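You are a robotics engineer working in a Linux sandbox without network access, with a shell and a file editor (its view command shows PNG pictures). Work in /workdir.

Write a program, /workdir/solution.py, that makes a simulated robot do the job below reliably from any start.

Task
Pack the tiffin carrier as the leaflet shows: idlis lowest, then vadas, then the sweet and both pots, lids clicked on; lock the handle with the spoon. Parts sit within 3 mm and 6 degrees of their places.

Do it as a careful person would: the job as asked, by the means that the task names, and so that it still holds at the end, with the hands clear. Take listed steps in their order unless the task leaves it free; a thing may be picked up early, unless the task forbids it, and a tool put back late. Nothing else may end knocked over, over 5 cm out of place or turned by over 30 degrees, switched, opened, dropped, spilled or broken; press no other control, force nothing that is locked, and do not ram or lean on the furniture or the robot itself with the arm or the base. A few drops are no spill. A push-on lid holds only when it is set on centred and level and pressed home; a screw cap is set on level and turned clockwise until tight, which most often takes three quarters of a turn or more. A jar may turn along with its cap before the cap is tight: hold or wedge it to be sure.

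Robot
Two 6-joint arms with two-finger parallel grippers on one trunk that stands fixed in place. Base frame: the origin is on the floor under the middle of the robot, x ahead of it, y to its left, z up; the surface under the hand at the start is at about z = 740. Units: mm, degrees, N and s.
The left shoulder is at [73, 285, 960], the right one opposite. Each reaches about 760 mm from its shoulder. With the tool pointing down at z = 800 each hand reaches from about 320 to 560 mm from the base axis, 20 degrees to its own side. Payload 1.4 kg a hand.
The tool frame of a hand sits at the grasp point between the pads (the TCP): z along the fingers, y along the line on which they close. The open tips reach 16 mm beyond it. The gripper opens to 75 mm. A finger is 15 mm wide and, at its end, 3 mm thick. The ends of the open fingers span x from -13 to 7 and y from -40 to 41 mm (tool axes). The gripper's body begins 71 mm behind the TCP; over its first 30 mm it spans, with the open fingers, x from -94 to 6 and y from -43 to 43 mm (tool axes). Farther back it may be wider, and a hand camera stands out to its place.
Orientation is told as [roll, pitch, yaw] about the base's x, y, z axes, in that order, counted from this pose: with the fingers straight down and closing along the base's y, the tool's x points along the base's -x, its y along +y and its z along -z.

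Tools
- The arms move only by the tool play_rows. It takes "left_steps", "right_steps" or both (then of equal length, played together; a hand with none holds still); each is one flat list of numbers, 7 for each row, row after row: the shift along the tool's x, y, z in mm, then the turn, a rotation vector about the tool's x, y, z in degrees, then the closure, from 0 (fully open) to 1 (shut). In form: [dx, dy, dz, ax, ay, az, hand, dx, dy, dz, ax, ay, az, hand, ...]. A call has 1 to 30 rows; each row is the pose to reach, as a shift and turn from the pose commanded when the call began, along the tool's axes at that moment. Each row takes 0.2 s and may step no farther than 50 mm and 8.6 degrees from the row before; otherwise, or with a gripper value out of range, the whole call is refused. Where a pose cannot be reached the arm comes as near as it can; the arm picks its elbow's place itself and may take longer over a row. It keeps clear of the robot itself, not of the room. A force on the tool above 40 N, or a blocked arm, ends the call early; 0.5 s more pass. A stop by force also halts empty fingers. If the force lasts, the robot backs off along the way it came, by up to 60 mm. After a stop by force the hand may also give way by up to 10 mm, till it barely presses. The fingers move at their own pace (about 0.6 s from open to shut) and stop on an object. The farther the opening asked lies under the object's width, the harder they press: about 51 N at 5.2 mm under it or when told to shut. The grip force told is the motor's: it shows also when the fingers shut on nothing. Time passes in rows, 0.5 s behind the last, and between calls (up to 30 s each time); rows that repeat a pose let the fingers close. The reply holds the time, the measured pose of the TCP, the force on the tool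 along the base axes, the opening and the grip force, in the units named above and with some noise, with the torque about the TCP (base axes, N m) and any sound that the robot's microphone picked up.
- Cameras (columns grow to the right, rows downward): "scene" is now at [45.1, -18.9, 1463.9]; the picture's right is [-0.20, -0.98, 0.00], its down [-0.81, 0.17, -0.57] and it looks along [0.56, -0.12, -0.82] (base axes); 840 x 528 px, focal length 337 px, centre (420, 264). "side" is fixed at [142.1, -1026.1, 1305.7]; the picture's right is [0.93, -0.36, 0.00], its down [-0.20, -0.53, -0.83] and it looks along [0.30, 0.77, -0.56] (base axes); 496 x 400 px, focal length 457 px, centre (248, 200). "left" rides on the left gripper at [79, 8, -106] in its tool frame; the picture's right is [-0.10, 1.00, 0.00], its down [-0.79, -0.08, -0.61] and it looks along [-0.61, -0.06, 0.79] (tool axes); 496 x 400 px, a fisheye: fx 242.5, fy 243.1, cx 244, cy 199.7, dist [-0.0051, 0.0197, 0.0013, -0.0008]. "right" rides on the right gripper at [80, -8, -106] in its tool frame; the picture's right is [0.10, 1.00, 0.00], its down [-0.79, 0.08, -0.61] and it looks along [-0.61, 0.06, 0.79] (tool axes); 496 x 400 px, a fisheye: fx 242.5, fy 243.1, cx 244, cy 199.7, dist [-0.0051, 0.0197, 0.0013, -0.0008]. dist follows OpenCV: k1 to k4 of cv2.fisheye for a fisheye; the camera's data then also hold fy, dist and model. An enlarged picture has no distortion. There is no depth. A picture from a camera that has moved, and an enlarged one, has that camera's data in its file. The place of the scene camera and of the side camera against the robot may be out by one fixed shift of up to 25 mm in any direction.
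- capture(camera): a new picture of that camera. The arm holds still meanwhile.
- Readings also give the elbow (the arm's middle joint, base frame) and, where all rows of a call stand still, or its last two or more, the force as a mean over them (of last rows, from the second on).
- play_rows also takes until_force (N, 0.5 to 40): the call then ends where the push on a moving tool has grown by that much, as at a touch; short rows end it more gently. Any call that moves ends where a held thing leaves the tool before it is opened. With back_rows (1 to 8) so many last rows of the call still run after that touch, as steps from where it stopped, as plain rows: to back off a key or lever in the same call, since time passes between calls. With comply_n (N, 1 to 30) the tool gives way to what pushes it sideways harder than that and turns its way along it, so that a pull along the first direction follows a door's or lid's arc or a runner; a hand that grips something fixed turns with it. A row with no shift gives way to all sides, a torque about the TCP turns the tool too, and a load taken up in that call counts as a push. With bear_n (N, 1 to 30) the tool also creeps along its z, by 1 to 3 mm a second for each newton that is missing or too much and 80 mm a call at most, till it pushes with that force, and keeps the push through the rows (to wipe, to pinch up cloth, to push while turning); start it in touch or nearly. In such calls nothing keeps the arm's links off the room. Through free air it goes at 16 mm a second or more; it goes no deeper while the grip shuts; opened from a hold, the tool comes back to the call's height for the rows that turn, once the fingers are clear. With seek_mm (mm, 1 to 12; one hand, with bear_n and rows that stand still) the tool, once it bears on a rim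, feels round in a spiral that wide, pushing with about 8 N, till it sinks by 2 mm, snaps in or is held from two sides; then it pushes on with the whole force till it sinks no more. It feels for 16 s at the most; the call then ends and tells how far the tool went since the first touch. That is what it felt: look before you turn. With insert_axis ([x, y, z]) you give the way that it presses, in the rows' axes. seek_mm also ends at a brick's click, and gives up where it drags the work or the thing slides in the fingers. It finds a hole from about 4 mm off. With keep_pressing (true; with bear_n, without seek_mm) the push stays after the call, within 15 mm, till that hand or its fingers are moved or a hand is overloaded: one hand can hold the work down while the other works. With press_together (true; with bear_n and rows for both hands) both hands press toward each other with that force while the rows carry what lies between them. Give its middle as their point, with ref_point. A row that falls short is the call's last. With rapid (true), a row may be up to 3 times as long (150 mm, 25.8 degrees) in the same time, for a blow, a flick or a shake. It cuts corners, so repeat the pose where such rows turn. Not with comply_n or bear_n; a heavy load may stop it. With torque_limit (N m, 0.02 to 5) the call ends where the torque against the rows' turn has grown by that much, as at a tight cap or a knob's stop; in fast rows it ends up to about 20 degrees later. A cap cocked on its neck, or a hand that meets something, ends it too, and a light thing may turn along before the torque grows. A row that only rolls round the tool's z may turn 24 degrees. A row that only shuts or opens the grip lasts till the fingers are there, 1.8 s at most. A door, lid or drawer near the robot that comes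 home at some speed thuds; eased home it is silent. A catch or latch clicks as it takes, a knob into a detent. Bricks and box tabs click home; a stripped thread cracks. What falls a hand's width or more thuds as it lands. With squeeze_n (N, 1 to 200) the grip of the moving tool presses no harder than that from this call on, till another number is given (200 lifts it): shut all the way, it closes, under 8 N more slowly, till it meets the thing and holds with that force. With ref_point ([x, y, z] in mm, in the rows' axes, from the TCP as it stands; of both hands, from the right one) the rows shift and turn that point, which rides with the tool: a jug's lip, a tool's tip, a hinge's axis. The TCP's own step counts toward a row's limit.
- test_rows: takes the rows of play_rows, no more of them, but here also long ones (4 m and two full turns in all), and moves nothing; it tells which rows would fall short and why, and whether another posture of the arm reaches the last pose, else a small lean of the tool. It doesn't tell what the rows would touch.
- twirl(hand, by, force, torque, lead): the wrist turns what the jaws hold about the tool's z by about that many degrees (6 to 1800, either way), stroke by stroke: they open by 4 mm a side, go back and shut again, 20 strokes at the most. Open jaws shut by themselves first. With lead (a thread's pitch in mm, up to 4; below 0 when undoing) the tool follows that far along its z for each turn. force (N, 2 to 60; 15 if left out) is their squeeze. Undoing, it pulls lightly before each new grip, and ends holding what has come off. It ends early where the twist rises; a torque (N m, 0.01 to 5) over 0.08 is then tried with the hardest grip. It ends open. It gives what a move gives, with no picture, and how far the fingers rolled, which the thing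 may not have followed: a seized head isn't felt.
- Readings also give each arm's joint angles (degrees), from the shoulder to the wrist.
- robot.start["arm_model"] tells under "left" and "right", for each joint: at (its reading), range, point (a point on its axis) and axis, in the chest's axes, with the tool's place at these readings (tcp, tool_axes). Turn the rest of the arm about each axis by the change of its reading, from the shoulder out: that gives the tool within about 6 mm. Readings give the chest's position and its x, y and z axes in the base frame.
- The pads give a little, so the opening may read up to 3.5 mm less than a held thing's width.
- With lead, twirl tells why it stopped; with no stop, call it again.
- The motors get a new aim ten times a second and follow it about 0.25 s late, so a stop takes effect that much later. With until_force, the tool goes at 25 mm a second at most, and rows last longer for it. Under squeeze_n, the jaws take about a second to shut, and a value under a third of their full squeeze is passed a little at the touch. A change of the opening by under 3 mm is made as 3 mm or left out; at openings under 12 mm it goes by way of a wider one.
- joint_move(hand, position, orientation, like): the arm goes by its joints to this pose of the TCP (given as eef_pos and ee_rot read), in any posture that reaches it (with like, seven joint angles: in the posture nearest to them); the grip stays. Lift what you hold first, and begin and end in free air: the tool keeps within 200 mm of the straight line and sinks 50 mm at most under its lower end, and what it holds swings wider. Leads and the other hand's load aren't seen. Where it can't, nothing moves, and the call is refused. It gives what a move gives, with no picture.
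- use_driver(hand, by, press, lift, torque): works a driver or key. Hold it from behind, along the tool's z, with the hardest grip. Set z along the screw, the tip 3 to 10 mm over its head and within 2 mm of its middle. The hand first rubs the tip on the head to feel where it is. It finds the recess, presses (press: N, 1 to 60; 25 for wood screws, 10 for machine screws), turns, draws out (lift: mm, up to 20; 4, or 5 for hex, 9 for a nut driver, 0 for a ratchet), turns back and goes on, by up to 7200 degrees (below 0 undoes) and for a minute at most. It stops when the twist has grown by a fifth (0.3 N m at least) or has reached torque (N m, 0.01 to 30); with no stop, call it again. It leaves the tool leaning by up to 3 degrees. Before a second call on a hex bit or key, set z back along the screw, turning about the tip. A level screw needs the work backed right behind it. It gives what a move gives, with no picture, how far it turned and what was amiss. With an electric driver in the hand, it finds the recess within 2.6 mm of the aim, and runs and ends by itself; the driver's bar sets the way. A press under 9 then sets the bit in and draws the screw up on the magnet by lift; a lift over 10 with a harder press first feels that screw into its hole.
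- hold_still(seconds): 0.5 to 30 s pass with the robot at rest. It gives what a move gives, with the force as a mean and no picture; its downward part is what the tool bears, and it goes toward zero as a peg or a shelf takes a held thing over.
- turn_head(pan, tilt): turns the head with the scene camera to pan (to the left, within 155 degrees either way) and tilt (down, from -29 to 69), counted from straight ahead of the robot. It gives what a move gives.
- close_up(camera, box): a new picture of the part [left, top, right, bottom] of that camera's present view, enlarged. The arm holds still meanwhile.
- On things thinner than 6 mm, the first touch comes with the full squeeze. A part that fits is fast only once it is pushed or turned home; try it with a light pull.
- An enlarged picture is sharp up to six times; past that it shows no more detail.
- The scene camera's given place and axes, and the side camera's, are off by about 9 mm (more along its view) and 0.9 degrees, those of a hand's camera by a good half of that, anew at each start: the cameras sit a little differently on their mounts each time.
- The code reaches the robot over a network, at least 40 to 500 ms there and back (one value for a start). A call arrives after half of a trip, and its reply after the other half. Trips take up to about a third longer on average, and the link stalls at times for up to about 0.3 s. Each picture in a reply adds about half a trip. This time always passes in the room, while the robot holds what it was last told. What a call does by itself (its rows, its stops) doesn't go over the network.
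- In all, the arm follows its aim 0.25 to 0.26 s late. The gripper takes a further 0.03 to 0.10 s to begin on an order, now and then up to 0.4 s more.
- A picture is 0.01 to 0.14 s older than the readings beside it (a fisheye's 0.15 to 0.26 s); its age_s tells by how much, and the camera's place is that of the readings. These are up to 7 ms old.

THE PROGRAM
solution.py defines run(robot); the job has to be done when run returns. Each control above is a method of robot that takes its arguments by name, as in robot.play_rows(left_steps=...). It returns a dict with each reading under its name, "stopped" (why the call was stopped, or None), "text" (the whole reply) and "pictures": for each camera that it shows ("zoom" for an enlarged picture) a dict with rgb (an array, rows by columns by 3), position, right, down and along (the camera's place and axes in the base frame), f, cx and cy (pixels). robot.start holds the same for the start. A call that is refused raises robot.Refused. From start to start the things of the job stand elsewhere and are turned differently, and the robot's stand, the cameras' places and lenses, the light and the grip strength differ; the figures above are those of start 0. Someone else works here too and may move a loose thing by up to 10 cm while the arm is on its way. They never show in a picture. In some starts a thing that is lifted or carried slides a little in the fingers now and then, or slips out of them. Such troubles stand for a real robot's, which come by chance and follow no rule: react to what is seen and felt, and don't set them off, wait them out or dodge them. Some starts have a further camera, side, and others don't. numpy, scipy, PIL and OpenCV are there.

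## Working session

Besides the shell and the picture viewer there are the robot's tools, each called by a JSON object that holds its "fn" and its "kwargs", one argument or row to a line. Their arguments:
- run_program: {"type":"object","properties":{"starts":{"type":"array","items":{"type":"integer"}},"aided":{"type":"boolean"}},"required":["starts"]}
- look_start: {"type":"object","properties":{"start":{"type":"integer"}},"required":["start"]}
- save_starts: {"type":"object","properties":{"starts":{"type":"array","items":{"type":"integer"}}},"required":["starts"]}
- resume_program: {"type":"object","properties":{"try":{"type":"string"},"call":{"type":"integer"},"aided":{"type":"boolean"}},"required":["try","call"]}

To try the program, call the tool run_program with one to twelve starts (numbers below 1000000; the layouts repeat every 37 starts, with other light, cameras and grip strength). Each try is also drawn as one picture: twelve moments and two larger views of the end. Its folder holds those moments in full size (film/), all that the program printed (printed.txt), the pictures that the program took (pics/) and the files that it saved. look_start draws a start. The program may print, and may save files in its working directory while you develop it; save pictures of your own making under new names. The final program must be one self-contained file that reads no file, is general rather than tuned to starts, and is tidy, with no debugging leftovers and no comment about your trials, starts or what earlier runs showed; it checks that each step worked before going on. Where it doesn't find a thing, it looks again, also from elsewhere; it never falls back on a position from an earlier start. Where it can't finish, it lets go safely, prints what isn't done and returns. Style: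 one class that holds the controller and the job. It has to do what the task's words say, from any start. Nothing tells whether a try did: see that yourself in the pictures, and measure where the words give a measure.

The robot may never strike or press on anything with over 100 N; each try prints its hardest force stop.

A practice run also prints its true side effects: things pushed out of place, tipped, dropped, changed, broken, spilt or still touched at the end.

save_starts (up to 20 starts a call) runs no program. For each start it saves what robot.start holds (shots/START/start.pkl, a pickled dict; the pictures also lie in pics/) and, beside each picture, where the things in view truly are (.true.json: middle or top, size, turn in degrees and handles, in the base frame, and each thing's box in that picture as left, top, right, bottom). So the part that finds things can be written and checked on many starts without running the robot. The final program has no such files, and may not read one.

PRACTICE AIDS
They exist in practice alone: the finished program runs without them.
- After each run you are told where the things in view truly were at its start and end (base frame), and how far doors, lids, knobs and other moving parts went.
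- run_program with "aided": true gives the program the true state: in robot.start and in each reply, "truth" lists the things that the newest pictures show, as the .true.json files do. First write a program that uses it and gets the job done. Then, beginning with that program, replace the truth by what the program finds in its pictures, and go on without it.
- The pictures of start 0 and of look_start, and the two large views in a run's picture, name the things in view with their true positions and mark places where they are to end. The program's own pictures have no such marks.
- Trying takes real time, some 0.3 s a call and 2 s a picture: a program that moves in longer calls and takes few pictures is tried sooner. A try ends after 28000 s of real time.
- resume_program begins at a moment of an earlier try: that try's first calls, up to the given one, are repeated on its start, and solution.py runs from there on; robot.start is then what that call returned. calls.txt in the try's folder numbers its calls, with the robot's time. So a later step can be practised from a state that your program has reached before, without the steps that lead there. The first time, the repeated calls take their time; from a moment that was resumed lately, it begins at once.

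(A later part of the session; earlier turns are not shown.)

View /workdir/runs/026_start11/film.png

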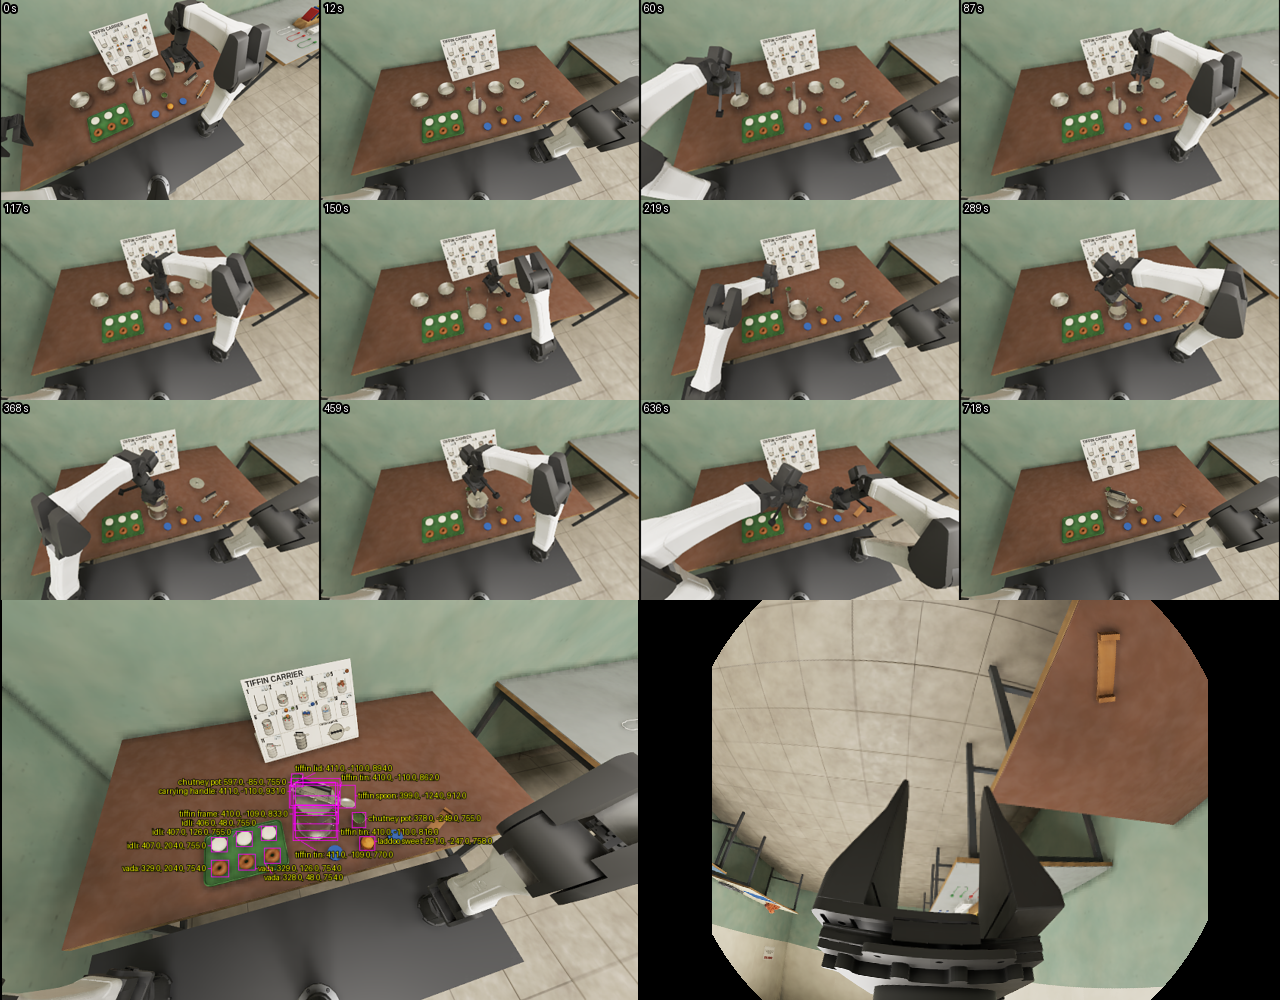

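```bash
cd /workdir; wc src/*.py; cat src/j_job.py
```

```text
   191    918   6718 src/a_geometry.py
   141    887   6611 src/b_shapes.py
   143   1154   9724 src/c_parts.py
   160   1172   9123 src/d_match.py
    98    648   5766 src/e_survey.py
   124    555   5262 src/f_world.py
   320   1890  16324 src/g_control.py
   223   1434  12952 src/h_look.py
   273   1778  15523 src/i_carry.py
   575   3581  31440 src/j_job.py
  2248  14017 119443 total

    # ------------------------------------------------------------ the job: frame and tins

    def choose(self, kind):
        """The thing that the present step is about: the nearest one of its kind, and the same on a new attempt."""
        if self.current is None:
            self.current = min(self.loose(kind), key=lambda thing: np.linalg.norm(thing.position - self.frame.position))
        return self.current

    def in_way(self, spaces):
        """How far each thing is from being in the way of the work at the frame's place."""
        (centre, radius), (side, side_radius) = self.keep_free()
        return {thing: min(space(centre)[0] - radius, space(side)[0] - side_radius if thing.shape.height > 26 else self.FREE)
                for thing, space in spaces.items()}

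    def spaces(self):
        return {thing: self.view.space([thing], edge=False) for thing in self.things if thing is not self.frame}

    def choose_frame_place(self):
        """Where both arms can work on the frame, with few things in the way."""
        duties = [("left", grip(BACK + [0, 0, height], (2, 13), 90, 30)) for height in (20, 130)]
        duties += [("right", grip(np.array([20, -53, 262]), (-8, -7), 200, 30))]
        duties += [("right", grip(FRONT_RIGHT + [0, 0, 160], (0, 10), 150, 12))]
        duties += [("right", grip(np.array([x, 0, SPOON_SEAT]), (4, 14), 180, 38)) for x in (75, 230)]
        spaces, edge, options = self.spaces(), self.view.space([]), []
        for x, y, yaw in product(range(350, 511, 10), range(-160, 101, 10), (-12, 0, 12, 24, 34)):
            spot = self.frame_place = pose((x, y, TABLE), yaw=heading([x, y] - SHOULDER["left"][:2]) - 90 + yaw)
            if edge(spot[:3, 3])[0] < 80:
                continue
            gaps = self.in_way(spaces)
            in_way = [thing for thing, gap in gaps.items() if gap < 12]
            if any(not thing.shape.grips or thing.kind in ("idli", "vada") for thing in in_way):
                continue
            margin = min(joint_margin(self.joints(hand, spot @ T)) for hand, T in duties)
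            room = min(gap for gap in gaps.values() if gap >= 12)
            if margin > 5 and self.clearance("right", spot @ duties[-1][1], 14, np.zeros((0, 3))) > 20:
                options.append((0.7 * min(margin, 24) + 0.2 * min(room, 40) - 5 * len(in_way) - 0.1 * abs(yaw), spot))
        if not options:
            raise Trouble("no place for the frame within reach of both arms")
        self.frame_place = max(options, key=lambda option: option[0])[1]

    def set_up_frame(self):
        self.choose_frame_place()
        spot = self.frame_place
        for _ in range(10):
            gaps = self.in_way(self.spaces())
            thing = min((thing for thing in gaps if thing.shape.grips), key=gaps.get)
            if gaps[thing] < 9:
                self.move_aside(thing)
                continue
            hand, turned = self.fetch(self.frame, lambda: spot, 30)
            self.put_on_table(hand, spot @ turned)
            if self.frame_is_set_up():
                return
        raise Trouble("could not set the frame in its place")

    def frame_is_set_up(self):
        """Counts the empty frame's axes like those of its place; returns whether it stands there."""
        if self.frame.pose[:3, 0] @ self.frame_place[:3, 0] < 0:
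            self.world.rename(self.frame, pose(yaw=180))
        return strayed(self.frame.pose, self.frame_place) < 10

    def approach(self, hand, goal, watch):
        """Travels toward a pose, and looks before it would enter a tight place."""
        self.travel(hand, goal(), enter=False)
        if self.miss(hand, goal()) > 18:
            watch()

    def lower(self, hand, place, stages, watch):
        """Leads a load toward its place in stages, lining it up anew at each; returns False if it is held up.

        A stage is how far from the place it lies, along the frame's axes, and how closely it has to be met.
        After the first there is no room for large corrections.
        """
        for i, (offset, within) in enumerate(stages):
            goal = lambda: shifted(self.tool_for(hand, place()), self.frame.pose[:3, :3] @ offset)
            if self.miss(hand, goal()) > 5 and not self.feel(hand, goal()):
                return False
            for _ in range(3):
                self.world.loosen(self.held[hand], [0.3] * 6)
                watch()
                miss = self.miss(hand, goal())
                if i and miss > 8:
                    return False
                self.reach(hand, goal(), within, step=3)
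                if miss < within + 2:
                    break
        return True

    def insert(self, hand, place, stages, watch):
        """Leads a load through its stages, anew from above if it is held up."""
        load = self.held[hand]
        for _ in range(3):
            if self.lower(hand, place, stages, watch):
                return
            self.lift_clear(hand)
            self.nudged()
            self.world.loosen(load, [2] * 6)
            self.look_at_load(hand)
            poses = [shifted(self.tool_for(hand, place()), self.frame.pose[:3, :3] @ offset) for offset, _ in stages]
            if self.room_along(hand, poses + [self.tool_for(hand, place())], self.arms[hand].gap, self.things_skin()) < 1:
                break
        raise Trouble(f"the {load.kind} does not go to its place")

    def seat(self, hand, place, depth=5.0):
        """Sets the load down from just above its place; returns how far above that it came to rest."""
        goal = self.tool_for(hand, place)
        self.glide(hand, raised(goal, -depth), step=1.5)
        self.note("seat", self.arms[hand].position - goal[:3, 3])
        return self.arms[hand].position[2] - goal[2, 3]

    def nudged(self):
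        """Allows for the frame having slid a little under a touch."""
        self.world.loosen(self.frame, [1.2, 1.2, 0, 0, 0, 0.8])

    def watcher(self, cameras, things, centre, half):
        """A function that measures things from these cameras round a point of the frame; the first must be seen."""
        def watch():
            seen = [thing for camera in cameras for thing in self.look(camera, things, moved(self.frame.pose, centre), half)]
            if things[0] not in seen:
                raise Trouble(f"the {things[0].kind} is not where it was")
        return watch

    def leave_on_frame(self, hand, turned, rise, extra):
        """Lets go of a part of the carrier, which from now on goes with the frame."""
        thing = self.held[hand]
        self.release(hand, rise, extra)
        self.world.attach(thing, self.frame)
        self.world.rename(thing, turned)
        self.world.loosen(thing, [1, 1, 2, 1.5, 1.5, 1])
        self.nudged()

    def confirm_seat(self, thing, seen, height):
        """Checks that a part was seen lying level in the middle of the frame at this height."""
        off = to_vector(pose(-height * UP) @ thing.local)
        self.note(thing.kind, "off", off)
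        if thing not in seen or np.abs(off[:3]).max() > 2.8 or lean(thing.local) > 2.5:
            raise Trouble(f"the {thing.kind} is not seated")
        self.rest_on(thing, self.frame, height)

    def stack_tin(self, level):
        if not self.tins and not self.frame_is_set_up():
            self.set_up_frame()
        tin, frame = self.choose("tin"), self.frame
        floor = BASE_FLOOR + level * TIN_PITCH
        over = UPRIGHT_TOP - floor
        upright_grips = [grip for grip in tin.shape.grips if lean(grip) > 147]
        hand, turned = self.fetch(tin, lambda: raised(frame.pose, floor), over + 20, grips=upright_grips)
        place = lambda: raised(frame.pose, floor) @ turned
        aside = 32 * np.sign((turned @ inverse(tin.local))[1, 3])

        def watch():
            if frame not in self.look(hand, [tin, frame] + self.tins[-1:], moved(tin.pose, 10 * UP), 105) and \
                    tin.position[2] > TABLE + UPRIGHT_TOP and not self.look_at("scene", frame):
                raise Trouble("the frame is not where it was")

        # The tin's lower edge goes down beside the uprights' tops, where it cannot catch on them.
        stages = [((0, aside, over + 16), 2), ((0, aside, over - 16), 2), ((0, 0, over - 16), 1.5), ((0, 0, 10), 1.2)]
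        self.travel(hand, self.tool_for(hand, frame.pose @ pose((0, aside, floor + over + 18)) @ turned))
        self.insert(hand, place, stages, watch)
        self.seat(hand, place())
        self.leave_on_frame(hand, turned, 50, 14)
        self.confirm_seat(tin, self.inspect(hand, tin, [frame]), floor)
        self.buried |= set(self.contents() if self.tins else ())
        self.tins.append(tin)

    def inspect(self, hand, top, others):
        """Looks down on the topmost part and on other things; returns those that were found."""
        centre = moved(top.pose, 0.5 * top.shape.height * UP)
        azimuth = heading(centre - SHOULDER[hand])
        self.travel(hand, self.viewpoint(hand, centre, [aimed(azimuth, tilt)[:, 2] for tilt in (6, 16, 26)], (180, 220, 260)))
        return self.look(hand, [top] + others, centre, 85)

    # ------------------------------------------------------------ the job: what goes into the tins

    def contents(self):
        return [thing for thing in self.things if thing.parent is self.tins[-1]]

    def set_in(self, thing, support, spot, hands=HANDS):
        """Sets a thing down in the topmost tin, at a spot of that tin or of a pot in it; returns the hand."""
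        tin = self.tins[-1]
        over = tin.position[2] + TIN_HEIGHT - moved(support.pose, spot)[2]
        hand, turned = self.fetch(thing, lambda: support.pose @ pose(spot), over + 15, hands)
        place = lambda: support.pose @ pose(spot) @ turned
        watch = self.watcher([hand], [tin, thing] + self.contents(), tin.local[:3, 3] + 45 * UP, 85)
        # A thing whose place is close to the wall passes the rim a little farther in.
        outward = moved(inverse(self.frame.pose), place()[:3, 3]) * [1, 1, 0]
        inward = -unit(outward) * np.clip(np.linalg.norm(outward) + thing.shape.width / 2 - 50, 0, 3.2)
        self.approach(hand, lambda: raised(self.tool_for(hand, place()), over + 10), watch)
        self.insert(hand, place, [(inward + (over + 10) * UP, 1.3), (inward + 18 * UP, 1.3)], watch)
        self.reach(hand, raised(self.tool_for(hand, place()), 7), 0.7, step=3)
        self.seat(hand, place(), 3.5)
        self.release(hand, over + 8, 4.5)
        self.world.attach(thing, tin)
        self.world.loosen(thing, [1.5, 1.5, 2, 3, 3, 1])
        if support is tin:
            self.rest_on(thing, tin, TIN_FLOOR)
        self.nudged()
        return hand

    def check_tin(self, hand, thing):
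        """Measures all that lies in the topmost tin; this thing must be among it."""
        for piece in self.contents():
            self.world.loosen(piece, [1, 1, 0, 0, 0, 0])
        others = [thing] + [piece for piece in self.contents() if piece is not thing]
        if thing not in self.inspect(hand, self.tins[-1], others):
            self.fallen = hand, thing
            raise Trouble(f"the {thing.kind} does not lie in the tin as it should")

    def fork(self, cake, way, R, lift):
        """The pose in which both fingertips touch a cake, and by how many degrees the way lies within their V."""
        tips, across, rings = FORK @ R.T, np.cross(UP, way), cake.shape.bodies[0][0][::40]
        rise = lift - tips[..., 2].min()
        radii = np.interp(tips[..., 2] + rise, rings[:, 2], rings[:, 0], right=0)
        offsets = np.arange(-16, 16.1, 0.25)
        chords = radii ** 2 - (tips @ across - offsets[:, None, None]) ** 2
        ahead = np.where(chords > 0, tips @ way + np.sqrt(np.abs(chords)), -self.FREE).max(2)
        i = 2 + np.abs(ahead[2:-2, 0] - ahead[2:-2, 1]).argmin()
        slopes = np.arctan(ahead[i + 2] - ahead[i - 2]) / DEG
        T = pose(cake.position - ahead[i].max() * way - offsets[i] * across + rise * UP, R)
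        return T, min(slopes.max(), -slopes.min())

    def plan_push(self, cake, aim):
        """The stroke that brings a cake nearest to its aim with room for the hand: way, length, tool axes and height."""
        points, best = self.things_skin([cake], cake.position), (-20.0, None)
        for off in (0, 12, -12, 25, -25, 40, -40, 55, -55):
            way, length = along(heading(aim) + off), np.linalg.norm(aim) * np.cos(off * DEG)
            cost = 0.25 * abs(off)
            for yaw, tilt, side, lift in product((0, 8, -8, 16, -16), (30, 36, 42, 47), (0, 6, -6, 12, -12, 17, -17), (10, 13)):
                R = aimed(heading(-way) + yaw, tilt, side)
                if cost > 8 - best[0] or joint_margin(self.joints("left", pose(cake.position, R))) < 2:
                    continue
                T, within = self.fork(cake, way, R, lift)
                bonus = 0.25 * min(within - 10, 0) - cost
                if within > 3:
                    stroke = [shifted(T, way * length), shifted(T, -3 * way), raised(T, 25), raised(T, 55)]
                    room = self.room_along("left", stroke, FORK_GAP, points, floor=max(best[0] - bonus, 1.5))
                    if room > max(best[0] - bonus, 1.5):
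                        best = min(room, 8) + bonus, (way, length, R, lift)
        self.note("push", aim, best[0], *([heading(best[1][0]) - heading(aim), to_polar(pose(cake.position, best[1][2]))[4:],
                                          heading(-best[1][2][:, 0]) - heading(-best[1][0])] if best[1] else []))
        return best[1]

    def push(self, cake, spot):
        """Slides a cake toward a spot of its tin with the two left fingertips; returns False if there is no room.

        What the last push was off by is allowed for.
        """
        hand, arm, tin = "left", self.arms["left"], self.tins[-1]
        aim = lambda: (moved(tin.pose, spot) - cake.position) * [1, 1, 0]
        plan = self.plan_push(cake, aim())
        if plan is None:
            return False
        way, _, R, lift = plan
        touch = lambda: shifted(self.fork(cake, way, R, lift)[0], -tin.pose[:3, :3] @ self.push_error)
        start = lambda height: raised(shifted(touch(), -3.5 * way), height)
        watch = self.watcher([hand], [tin, cake], tin.local[:3, 3] + 40 * UP, 85)
        self.set_gap(hand, FORK_GAP, squeeze_n=200)
        self.approach(hand, partial(start, 50), watch)
        for height in (50, 18):
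            if not self.feel(hand, start(height)):
                raise Trouble(f"something is in the way of the fingers beside the {cake.kind}")
            watch()
< truncated lines 276-306 >
....local[:3, 3] - spot)
            if off(spot) < 1.3 + 0.15 * attempt:
                return
            if not self.push(cake, before if off(spot) > 12 else spot):
                if off(spot) < 2.6:
                    return
                self.check_tin(self.set_in(cake, tin, start, ["left"]), cake)
        if off(spot) > 2.8:
            raise Trouble(f"the {kind} is not at its place")

    def put_in(self, kind, spot, hands=HANDS):
        """Sets a piece at its spot of the topmost tin, and anew as long as it lies off that."""
        piece, tin, allowance = self.choose(kind), self.tins[-1], np.zeros(3)
        for attempt in range(5):
            placed = attempt or piece.parent is not tin
            self.check_tin(self.set_in(piece, tin, spot - allowance, hands) if placed else hands[0], piece)
            off = (piece.local[:3, 3] - spot) * [1, 1, 0]
            self.note(kind, "off", off)
            if np.linalg.norm(off) < 1.7 + 0.25 * attempt:
                return
            allowance = np.clip(allowance + 0.5 * off * bool(placed), -2, 2)
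        raise Trouble(f"the {kind} is not at its place")

    def press(self, cap):
        """Presses a pot's lid straight down with the shut fingers; returns the hand and whether it clicked."""
        top = lambda: moved(cap.pose, cap.shape.height * UP)
        points = self.things_skin([cap], cap.position)

        def rated(hand, yaw, tilt):
            T = grip(top(), (4 if tilt else 0.5, 15), yaw, tilt)
            return min(self.room_along(hand, [raised(T, -5), raised(T, 40)], 0, points), 12) - 0.3 * tilt

        hand, yaw, tilt = max(product(HANDS, range(0, 360, 15), (0, 8, 16, 24, 32)), key=lambda option: rated(*option))
        arm, touch = self.arms[hand], lambda: grip(top(), (4 if tilt else 0.5, 15), yaw, tilt)
        self.make_way(hand)
        self.set_gap(hand, 0, squeeze_n=30)
        self.travel(hand, raised(touch(), 40))
        self.look(hand, [self.tins[-1], cap], top(), 80)
        self.reach(hand, raised(touch(), 5), 1.0)
        command, clicked = raised(touch(), -1), False
        self.glide(hand, command, step=1.5)
        rest = np.array(self.reply[hand + "_wrist_force"]) * [0.5, 0.5, 0]
        for _ in range(16):
            force = self.reply[hand + "_wrist_force"] - rest
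            self.note("press", self.arms[hand].position - touch()[:3, 3], command[:3, 3] - touch()[:3, 3], force)
            if clicked or force[2] > 31:
                break
            command = shifted(command, np.r_[np.clip(0.7 * force[:2], -3, 3), -3.5])
            self.play(hand, [command] * 2)
            clicked = "click" in self.reply["text"]
        self.play(hand, [blend(command, touch(), share) for share in (0.3, 0.6, 0.8, 1)] + [raised(touch(), up) for up in (4, 10, 20, 40)])
        self.nudged()
        return hand, clicked

    def cap_pot(self, spot):
        cap = self.choose("cap")
        pot = min((thing for thing in self.contents() if thing.kind == "pot"),
                  key=lambda pot: np.linalg.norm(pot.local[:3, 3] - spot))
        for _ in range(3):
            self.check_tin(self.set_in(cap, pot, (CAP_SEAT + 3) * UP), cap)
            self.note("cap on pot", to_vector(inverse(pot.pose) @ cap.pose))
            hand, clicked = self.press(cap)
            self.world.loosen(cap, [1, 1, 3, 2, 2, 0])
            self.check_tin(hand, cap)
            self.note("cap on pot", to_vector(inverse(pot.pose) @ cap.pose))
            if clicked:
                return
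        raise Trouble("a pot's lid does not click on")

    # ------------------------------------------------------------ the job: closing the carrier

    def put_lid(self):
        """The lid only just fits between the uprights: it goes down beside them and slides in."""
        lid, frame = self.choose("lid"), self.frame
        over = UPRIGHT_TOP - LID_SEAT
        hand, turned = self.fetch(lid, lambda: raised(frame.pose, LID_SEAT), over + 15)
        place = lambda: raised(frame.pose, LID_SEAT) @ turned
        aside = 30 * np.sign(moved(inverse(frame.pose), SHOULDER[hand])[1])
        watch = self.watcher([hand, "scene"], [frame, self.tins[-1], lid], (LID_SEAT + 25) * UP, 100)
        self.travel(hand, self.tool_for(hand, frame.pose @ pose((0, aside, UPRIGHT_TOP + 15)) @ turned))
        self.insert(hand, place, [((0, aside, over + 12), 1.5), ((0, aside, 18), 1.0), ((0, 0, 14), 0.7)], watch)
        self.seat(hand, place())
        self.leave_on_frame(hand, pose(), 45, 12)
        self.confirm_seat(lid, self.inspect(hand, lid, [frame]), LID_SEAT)
        self.buried |= set(self.contents())

    def watch_from_side(self, busy):
        """Sets the left camera where it sees the near upright's top from the side, clear of the right hand's poses."""
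        centre = moved(self.frame.pose, [UPRIGHT_X - 15, 0, SPOON_SEAT])
        ways = [self.frame.pose[:3, :3] @ aimed(yaw, tilt)[:, 2] for yaw in (90, 75) for tilt in (52, 62)]
        avoid = np.vstack([moved(T, GRIPPER_SKIN) for T in busy])
        self.travel("left", self.viewpoint("left", centre, ways, (200, 240, 280), avoid))

    def wiggle_down(self, hand, touch):
        """Works the handle's slots over the uprights' tops, which they meet at this pose; returns whether it sank."""
        across = self.frame.pose[:3, 0]
        for swings in ([0, 0, 0], [2, -2, 3, -3, 4, -4, 0]):
            self.play(hand, [raised(shifted(touch, swing * across), -min(2 + 2.5 * i, 7)) for i, swing in enumerate(swings)])
            self.note("wiggle", self.arms[hand].position - touch[:3, 3], self.reply[hand + "_wrist_force"])
            if self.arms[hand].position[2] < touch[2, 3] - 4.5:
                return True
        return False

    def put_handle(self):
        handle, frame = self.choose("handle"), self.frame
        over = UPRIGHT_TOP - HANDLE_SEAT
        hand, turned = self.fetch(handle, lambda: raised(frame.pose, HANDLE_SEAT), over + 15, ("right",))
        place = lambda: raised(frame.pose, HANDLE_SEAT) @ turned
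        self.travel(hand, raised(self.tool_for(hand, place()), over + 15))
        self.watch_from_side([self.tool_for(hand, place())])
        watch = self.watcher([hand, "left"], [frame, handle], [20, 0, UPRIGHT_TOP - 10], 100)
        for _ in range(4):
            self.insert(hand, place, [((over + 10) * UP, 1.2), ((over + 3) * UP, 0.5)], watch)
            if self.wiggle_down(hand, raised(self.tool_for(hand, place()), over)):
                break
            self.lift_clear(hand)
            self.nudged()
            self.world.loosen(handle, [2] * 6)
        else:
            raise Trouble("the handle does not go over the uprights")
        self.insert(hand, place, [(7 * UP, 1.5)], watch)
        self.seat(hand, place())
        self.leave_on_frame(hand, turned, 40, 14)
        centre = moved(frame.pose, HANDLE_SEAT * UP)
        self.confirm_seat(handle, self.look("left", [frame, handle], centre, 100) + self.look(hand, [frame, handle]), HANDLE_SEAT)

    def spoon_at(self, tip, rise=0.0):
        """The spoon's pose on its way through the uprights, by the place of its tip along the frame."""
        return self.frame.pose @ pose((tip + SPOON_TIP, 0, SPOON_SEAT + rise), yaw=180)

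    def thread_spoon(self):
        """Takes the spoon by its neck and threads it through both uprights, as far as the fingers let it."""
        spoon, frame, hand = self.choose("spoon"), self.frame, "right"
        neck = [grip(np.array([SPOON_NECK + 8, 0, 3]), (4.5, 13.5), 0, tilt) for tilt in (34, 38)]
        self.fetch(spoon, lambda: self.spoon_at(UPRIGHT_X + 20), 20, (hand,), neck)
        self.travel(hand, self.tool_for(hand, self.spoon_at(UPRIGHT_X + 22, 8)))
        self.watch_from_side([self.tool_for(hand, self.spoon_at(tip)) for tip in (-70, 0, 80)])
        # Each stop lies just before or just behind something that the tip has to pass.
        stops = ((UPRIGHT_X + 16, 3), (UPRIGHT_X + 5, 1.2), (UPRIGHT_X - 8, 1.2), (34, 1), (-34, 1), (-UPRIGHT_X + 7, 1), (-UPRIGHT_X - 7, 1))
        for tip, rise in stops:
            watch = self.watcher(["left", "scene"], [frame, spoon], [(tip + UPRIGHT_X) / 2 + 15, 0, SPOON_SEAT - 10], 125)
            before = frame.position
            if not self.lower(hand, partial(self.spoon_at, tip), [(rise * UP, 0.6)], watch):
                raise Trouble("the spoon does not go through the uprights")
            self.note("spoon", to_vector(inverse(self.spoon_at(tip)) @ spoon.pose), frame.position - before)
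        self.leave_on_frame(hand, pose(), 30, 10)

    def push_spoon_home(self):
        spoon, hand = next(thing for thing in self.things if thing.kind == "spoon"), "right"
        bowl = lambda: spoon.pose @ grip(np.array([-75, 0, 4]), (1, 9), 0, 36)
        watch = self.watcher(["left", "scene"], [spoon, self.frame], [40, 0, SPOON_SEAT - 10], 125)
        for _ in range(4):
            self.world.loosen(spoon, [1.5, 0.5, 0.5, 1, 0.5, 0.5])
            watch()
            short = spoon.local[0, 3] - SPOON_HOME
            self.note("spoon", to_vector(inverse(self.spoon_at(SPOON_HOME - SPOON_TIP)) @ spoon.pose))
            if abs(short) < 1.3:
                return
            self.set_gap(hand, 44)
            self.reach(hand, raised(bowl(), 25), 1.5)
            self.reach(hand, bowl(), 0.7, step=4)
            self.set_gap(hand, 0, squeeze_n=12)
            end = shifted(self.arms[hand].pose, -short * self.frame.pose[:3, 0])
            self.reach(hand, end, 0.6, step=1.5)
            self.set_gap(hand, 44)
            self.glide(hand, raised(end, 30))
            self.world.rename(spoon, pose((short, 0, 0)))
            self.nudged()
        raise Trouble("the spoon is not pushed home")

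    # ------------------------------------------------------------ the job as a whole

    def note(self, *words):
        pass

    def get_ready(self):
        for hand in HANDS:
            self.park(hand)
        self.find_all()

    def steps(self):
        """The job in the leaflet's order: what each step is called, and the step."""
        steps = [("finding the parts", self.get_ready),
                 ("checking the hands", lambda: [self.calibrate(hand) for hand in HANDS]),
                 ("the frame", self.set_up_frame)]
        for level, kind in enumerate(("idli", "vada")):
            steps += [(f"the tin for the {kind}s", partial(self.stack_tin, level)),
                      (f"the first {kind}", partial(self.push_in, kind, FRONT_LEFT, np.array([-13, 12, TIN_FLOOR]))),
                      (f"the second {kind}", partial(self.push_in, kind, FRONT_RIGHT, np.array([14.5, 15.5, TIN_FLOOR]))),
                      (f"the third {kind}", partial(self.put_in, kind, BACK, ["left"]))]
        return steps + [
            ("the top tin", partial(self.stack_tin, 2)),
            ("the sweet", partial(self.put_in, "laddoo", BACK)),
            ("the first pot", partial(self.put_in, "pot", FRONT_LEFT)),
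            ("the second pot", partial(self.put_in, "pot", FRONT_RIGHT)),
            ("the first pot's lid", partial(self.cap_pot, FRONT_LEFT)),
            ("the second pot's lid", partial(self.cap_pot, FRONT_RIGHT)),
            ("the carrier's lid", self.put_lid),
            ("the handle", self.put_handle),
            ("threading the spoon", self.thread_spoon),
            ("pushing the spoon home", self.push_spoon_home),
            ("clearing the hands", lambda: [self.park(hand) for hand in HANDS[::-1]])]

    def empty_hand(self, hand):
        """Draws a hand up from where it works and puts its load, if it has one, on a free spot of the table."""
        thing = self.held[hand]
        if self.arms[hand].position[2] < TABLE + 240:
            self.lift_clear(hand)
        if thing is not None:
            self.make_way(hand)
            holding = lambda grip: [SimpleNamespace(hand=hand, grip=grip, take_room=self.FREE)]
            try:
                place = self.way_to_table(thing, holding(inverse(thing.local))).place
            except Trouble:
                # It has swung round in the fingers too far to be set down level.
                place = self.way_to_table(thing, holding(self.grips[hand])).place @ self.grips[hand] @ thing.local
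                place = raised(place, max(TABLE + 2 - moved(place, thing.shape.skin)[:, 2].min(), 2))
            self.put_on_table(hand, place)

    def find_fallen(self):
        """Looks for a thing that got away: in the topmost tin if it was over that, else on the table."""
        hand, thing = self.fallen
        if self.tins and np.linalg.norm((thing.position - self.frame.position)[:2]) < 70:
            top = self.tins[-1]
            spot = moved(inverse(top.pose), thing.position) * [1, 1, 0]
            heights = {"tin": [TIN_PITCH], "lid": [TIN_PITCH], "handle": [HANDLE_SEAT - top.local[2, 3]], "spoon": []}
            for height in heights.get(thing.kind, [TIN_FLOOR, TIN_FLOOR + 20]):
                yaw = heading((inverse(top.pose) @ thing.pose)[:, 0])
                self.world.put(thing, pose(spot + height * UP, yaw=yaw), [12, 12, 5, 6, 6, 5], top)
                if thing in self.inspect(hand, top, [thing]):
                    self.world.attach(thing, top if thing.shape.radius < 50 else self.frame)
                    self.fallen = None
                    return
        self.world.attach(thing, None)
        self.find_again(thing)
        self.fallen = None

    def recover(self):
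        """Gets both hands empty and clear, and finds out anew where things are."""
        for hand in HANDS:
            self.empty_hand(hand)
        if self.tins:
            self.find_stack()
        if self.fallen:
            self.find_fallen()
        if self.frame:
            self.survey([kind for kind, shape in SHAPES.items() if shape.grips and self.loose(kind)
                         and not (self.tins and kind == "frame")])

    def attempt(self, name, step):
        """Does a step, anew if it goes wrong; returns whether it is done."""
        self.current = None
        for tries in range(self.TRIES):
            try:
                if tries:
                    self.recover()
                step()
                return True
            except (Trouble, self.robot.Refused) as trouble:
                print(f"{name}: {trouble}")
        return False

    def give_up(self):
        for hand in HANDS:
            for move in (self.empty_hand, self.park):
                try:
                    move(hand)
                except (Trouble, self.robot.Refused) as trouble:
                    print(f"clearing the {hand} hand: {trouble}")

    def pack(self):
        steps = self.steps()
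        for done, (name, step) in enumerate(steps):
            if not self.attempt(name, step):
                self.give_up()
                print("Not done: " + ", ".join(name for name, _ in steps[done:]))
                return
        print("The tiffin carrier is packed and locked.")


def run(robot):
    TiffinPacker(robot).pack()
```

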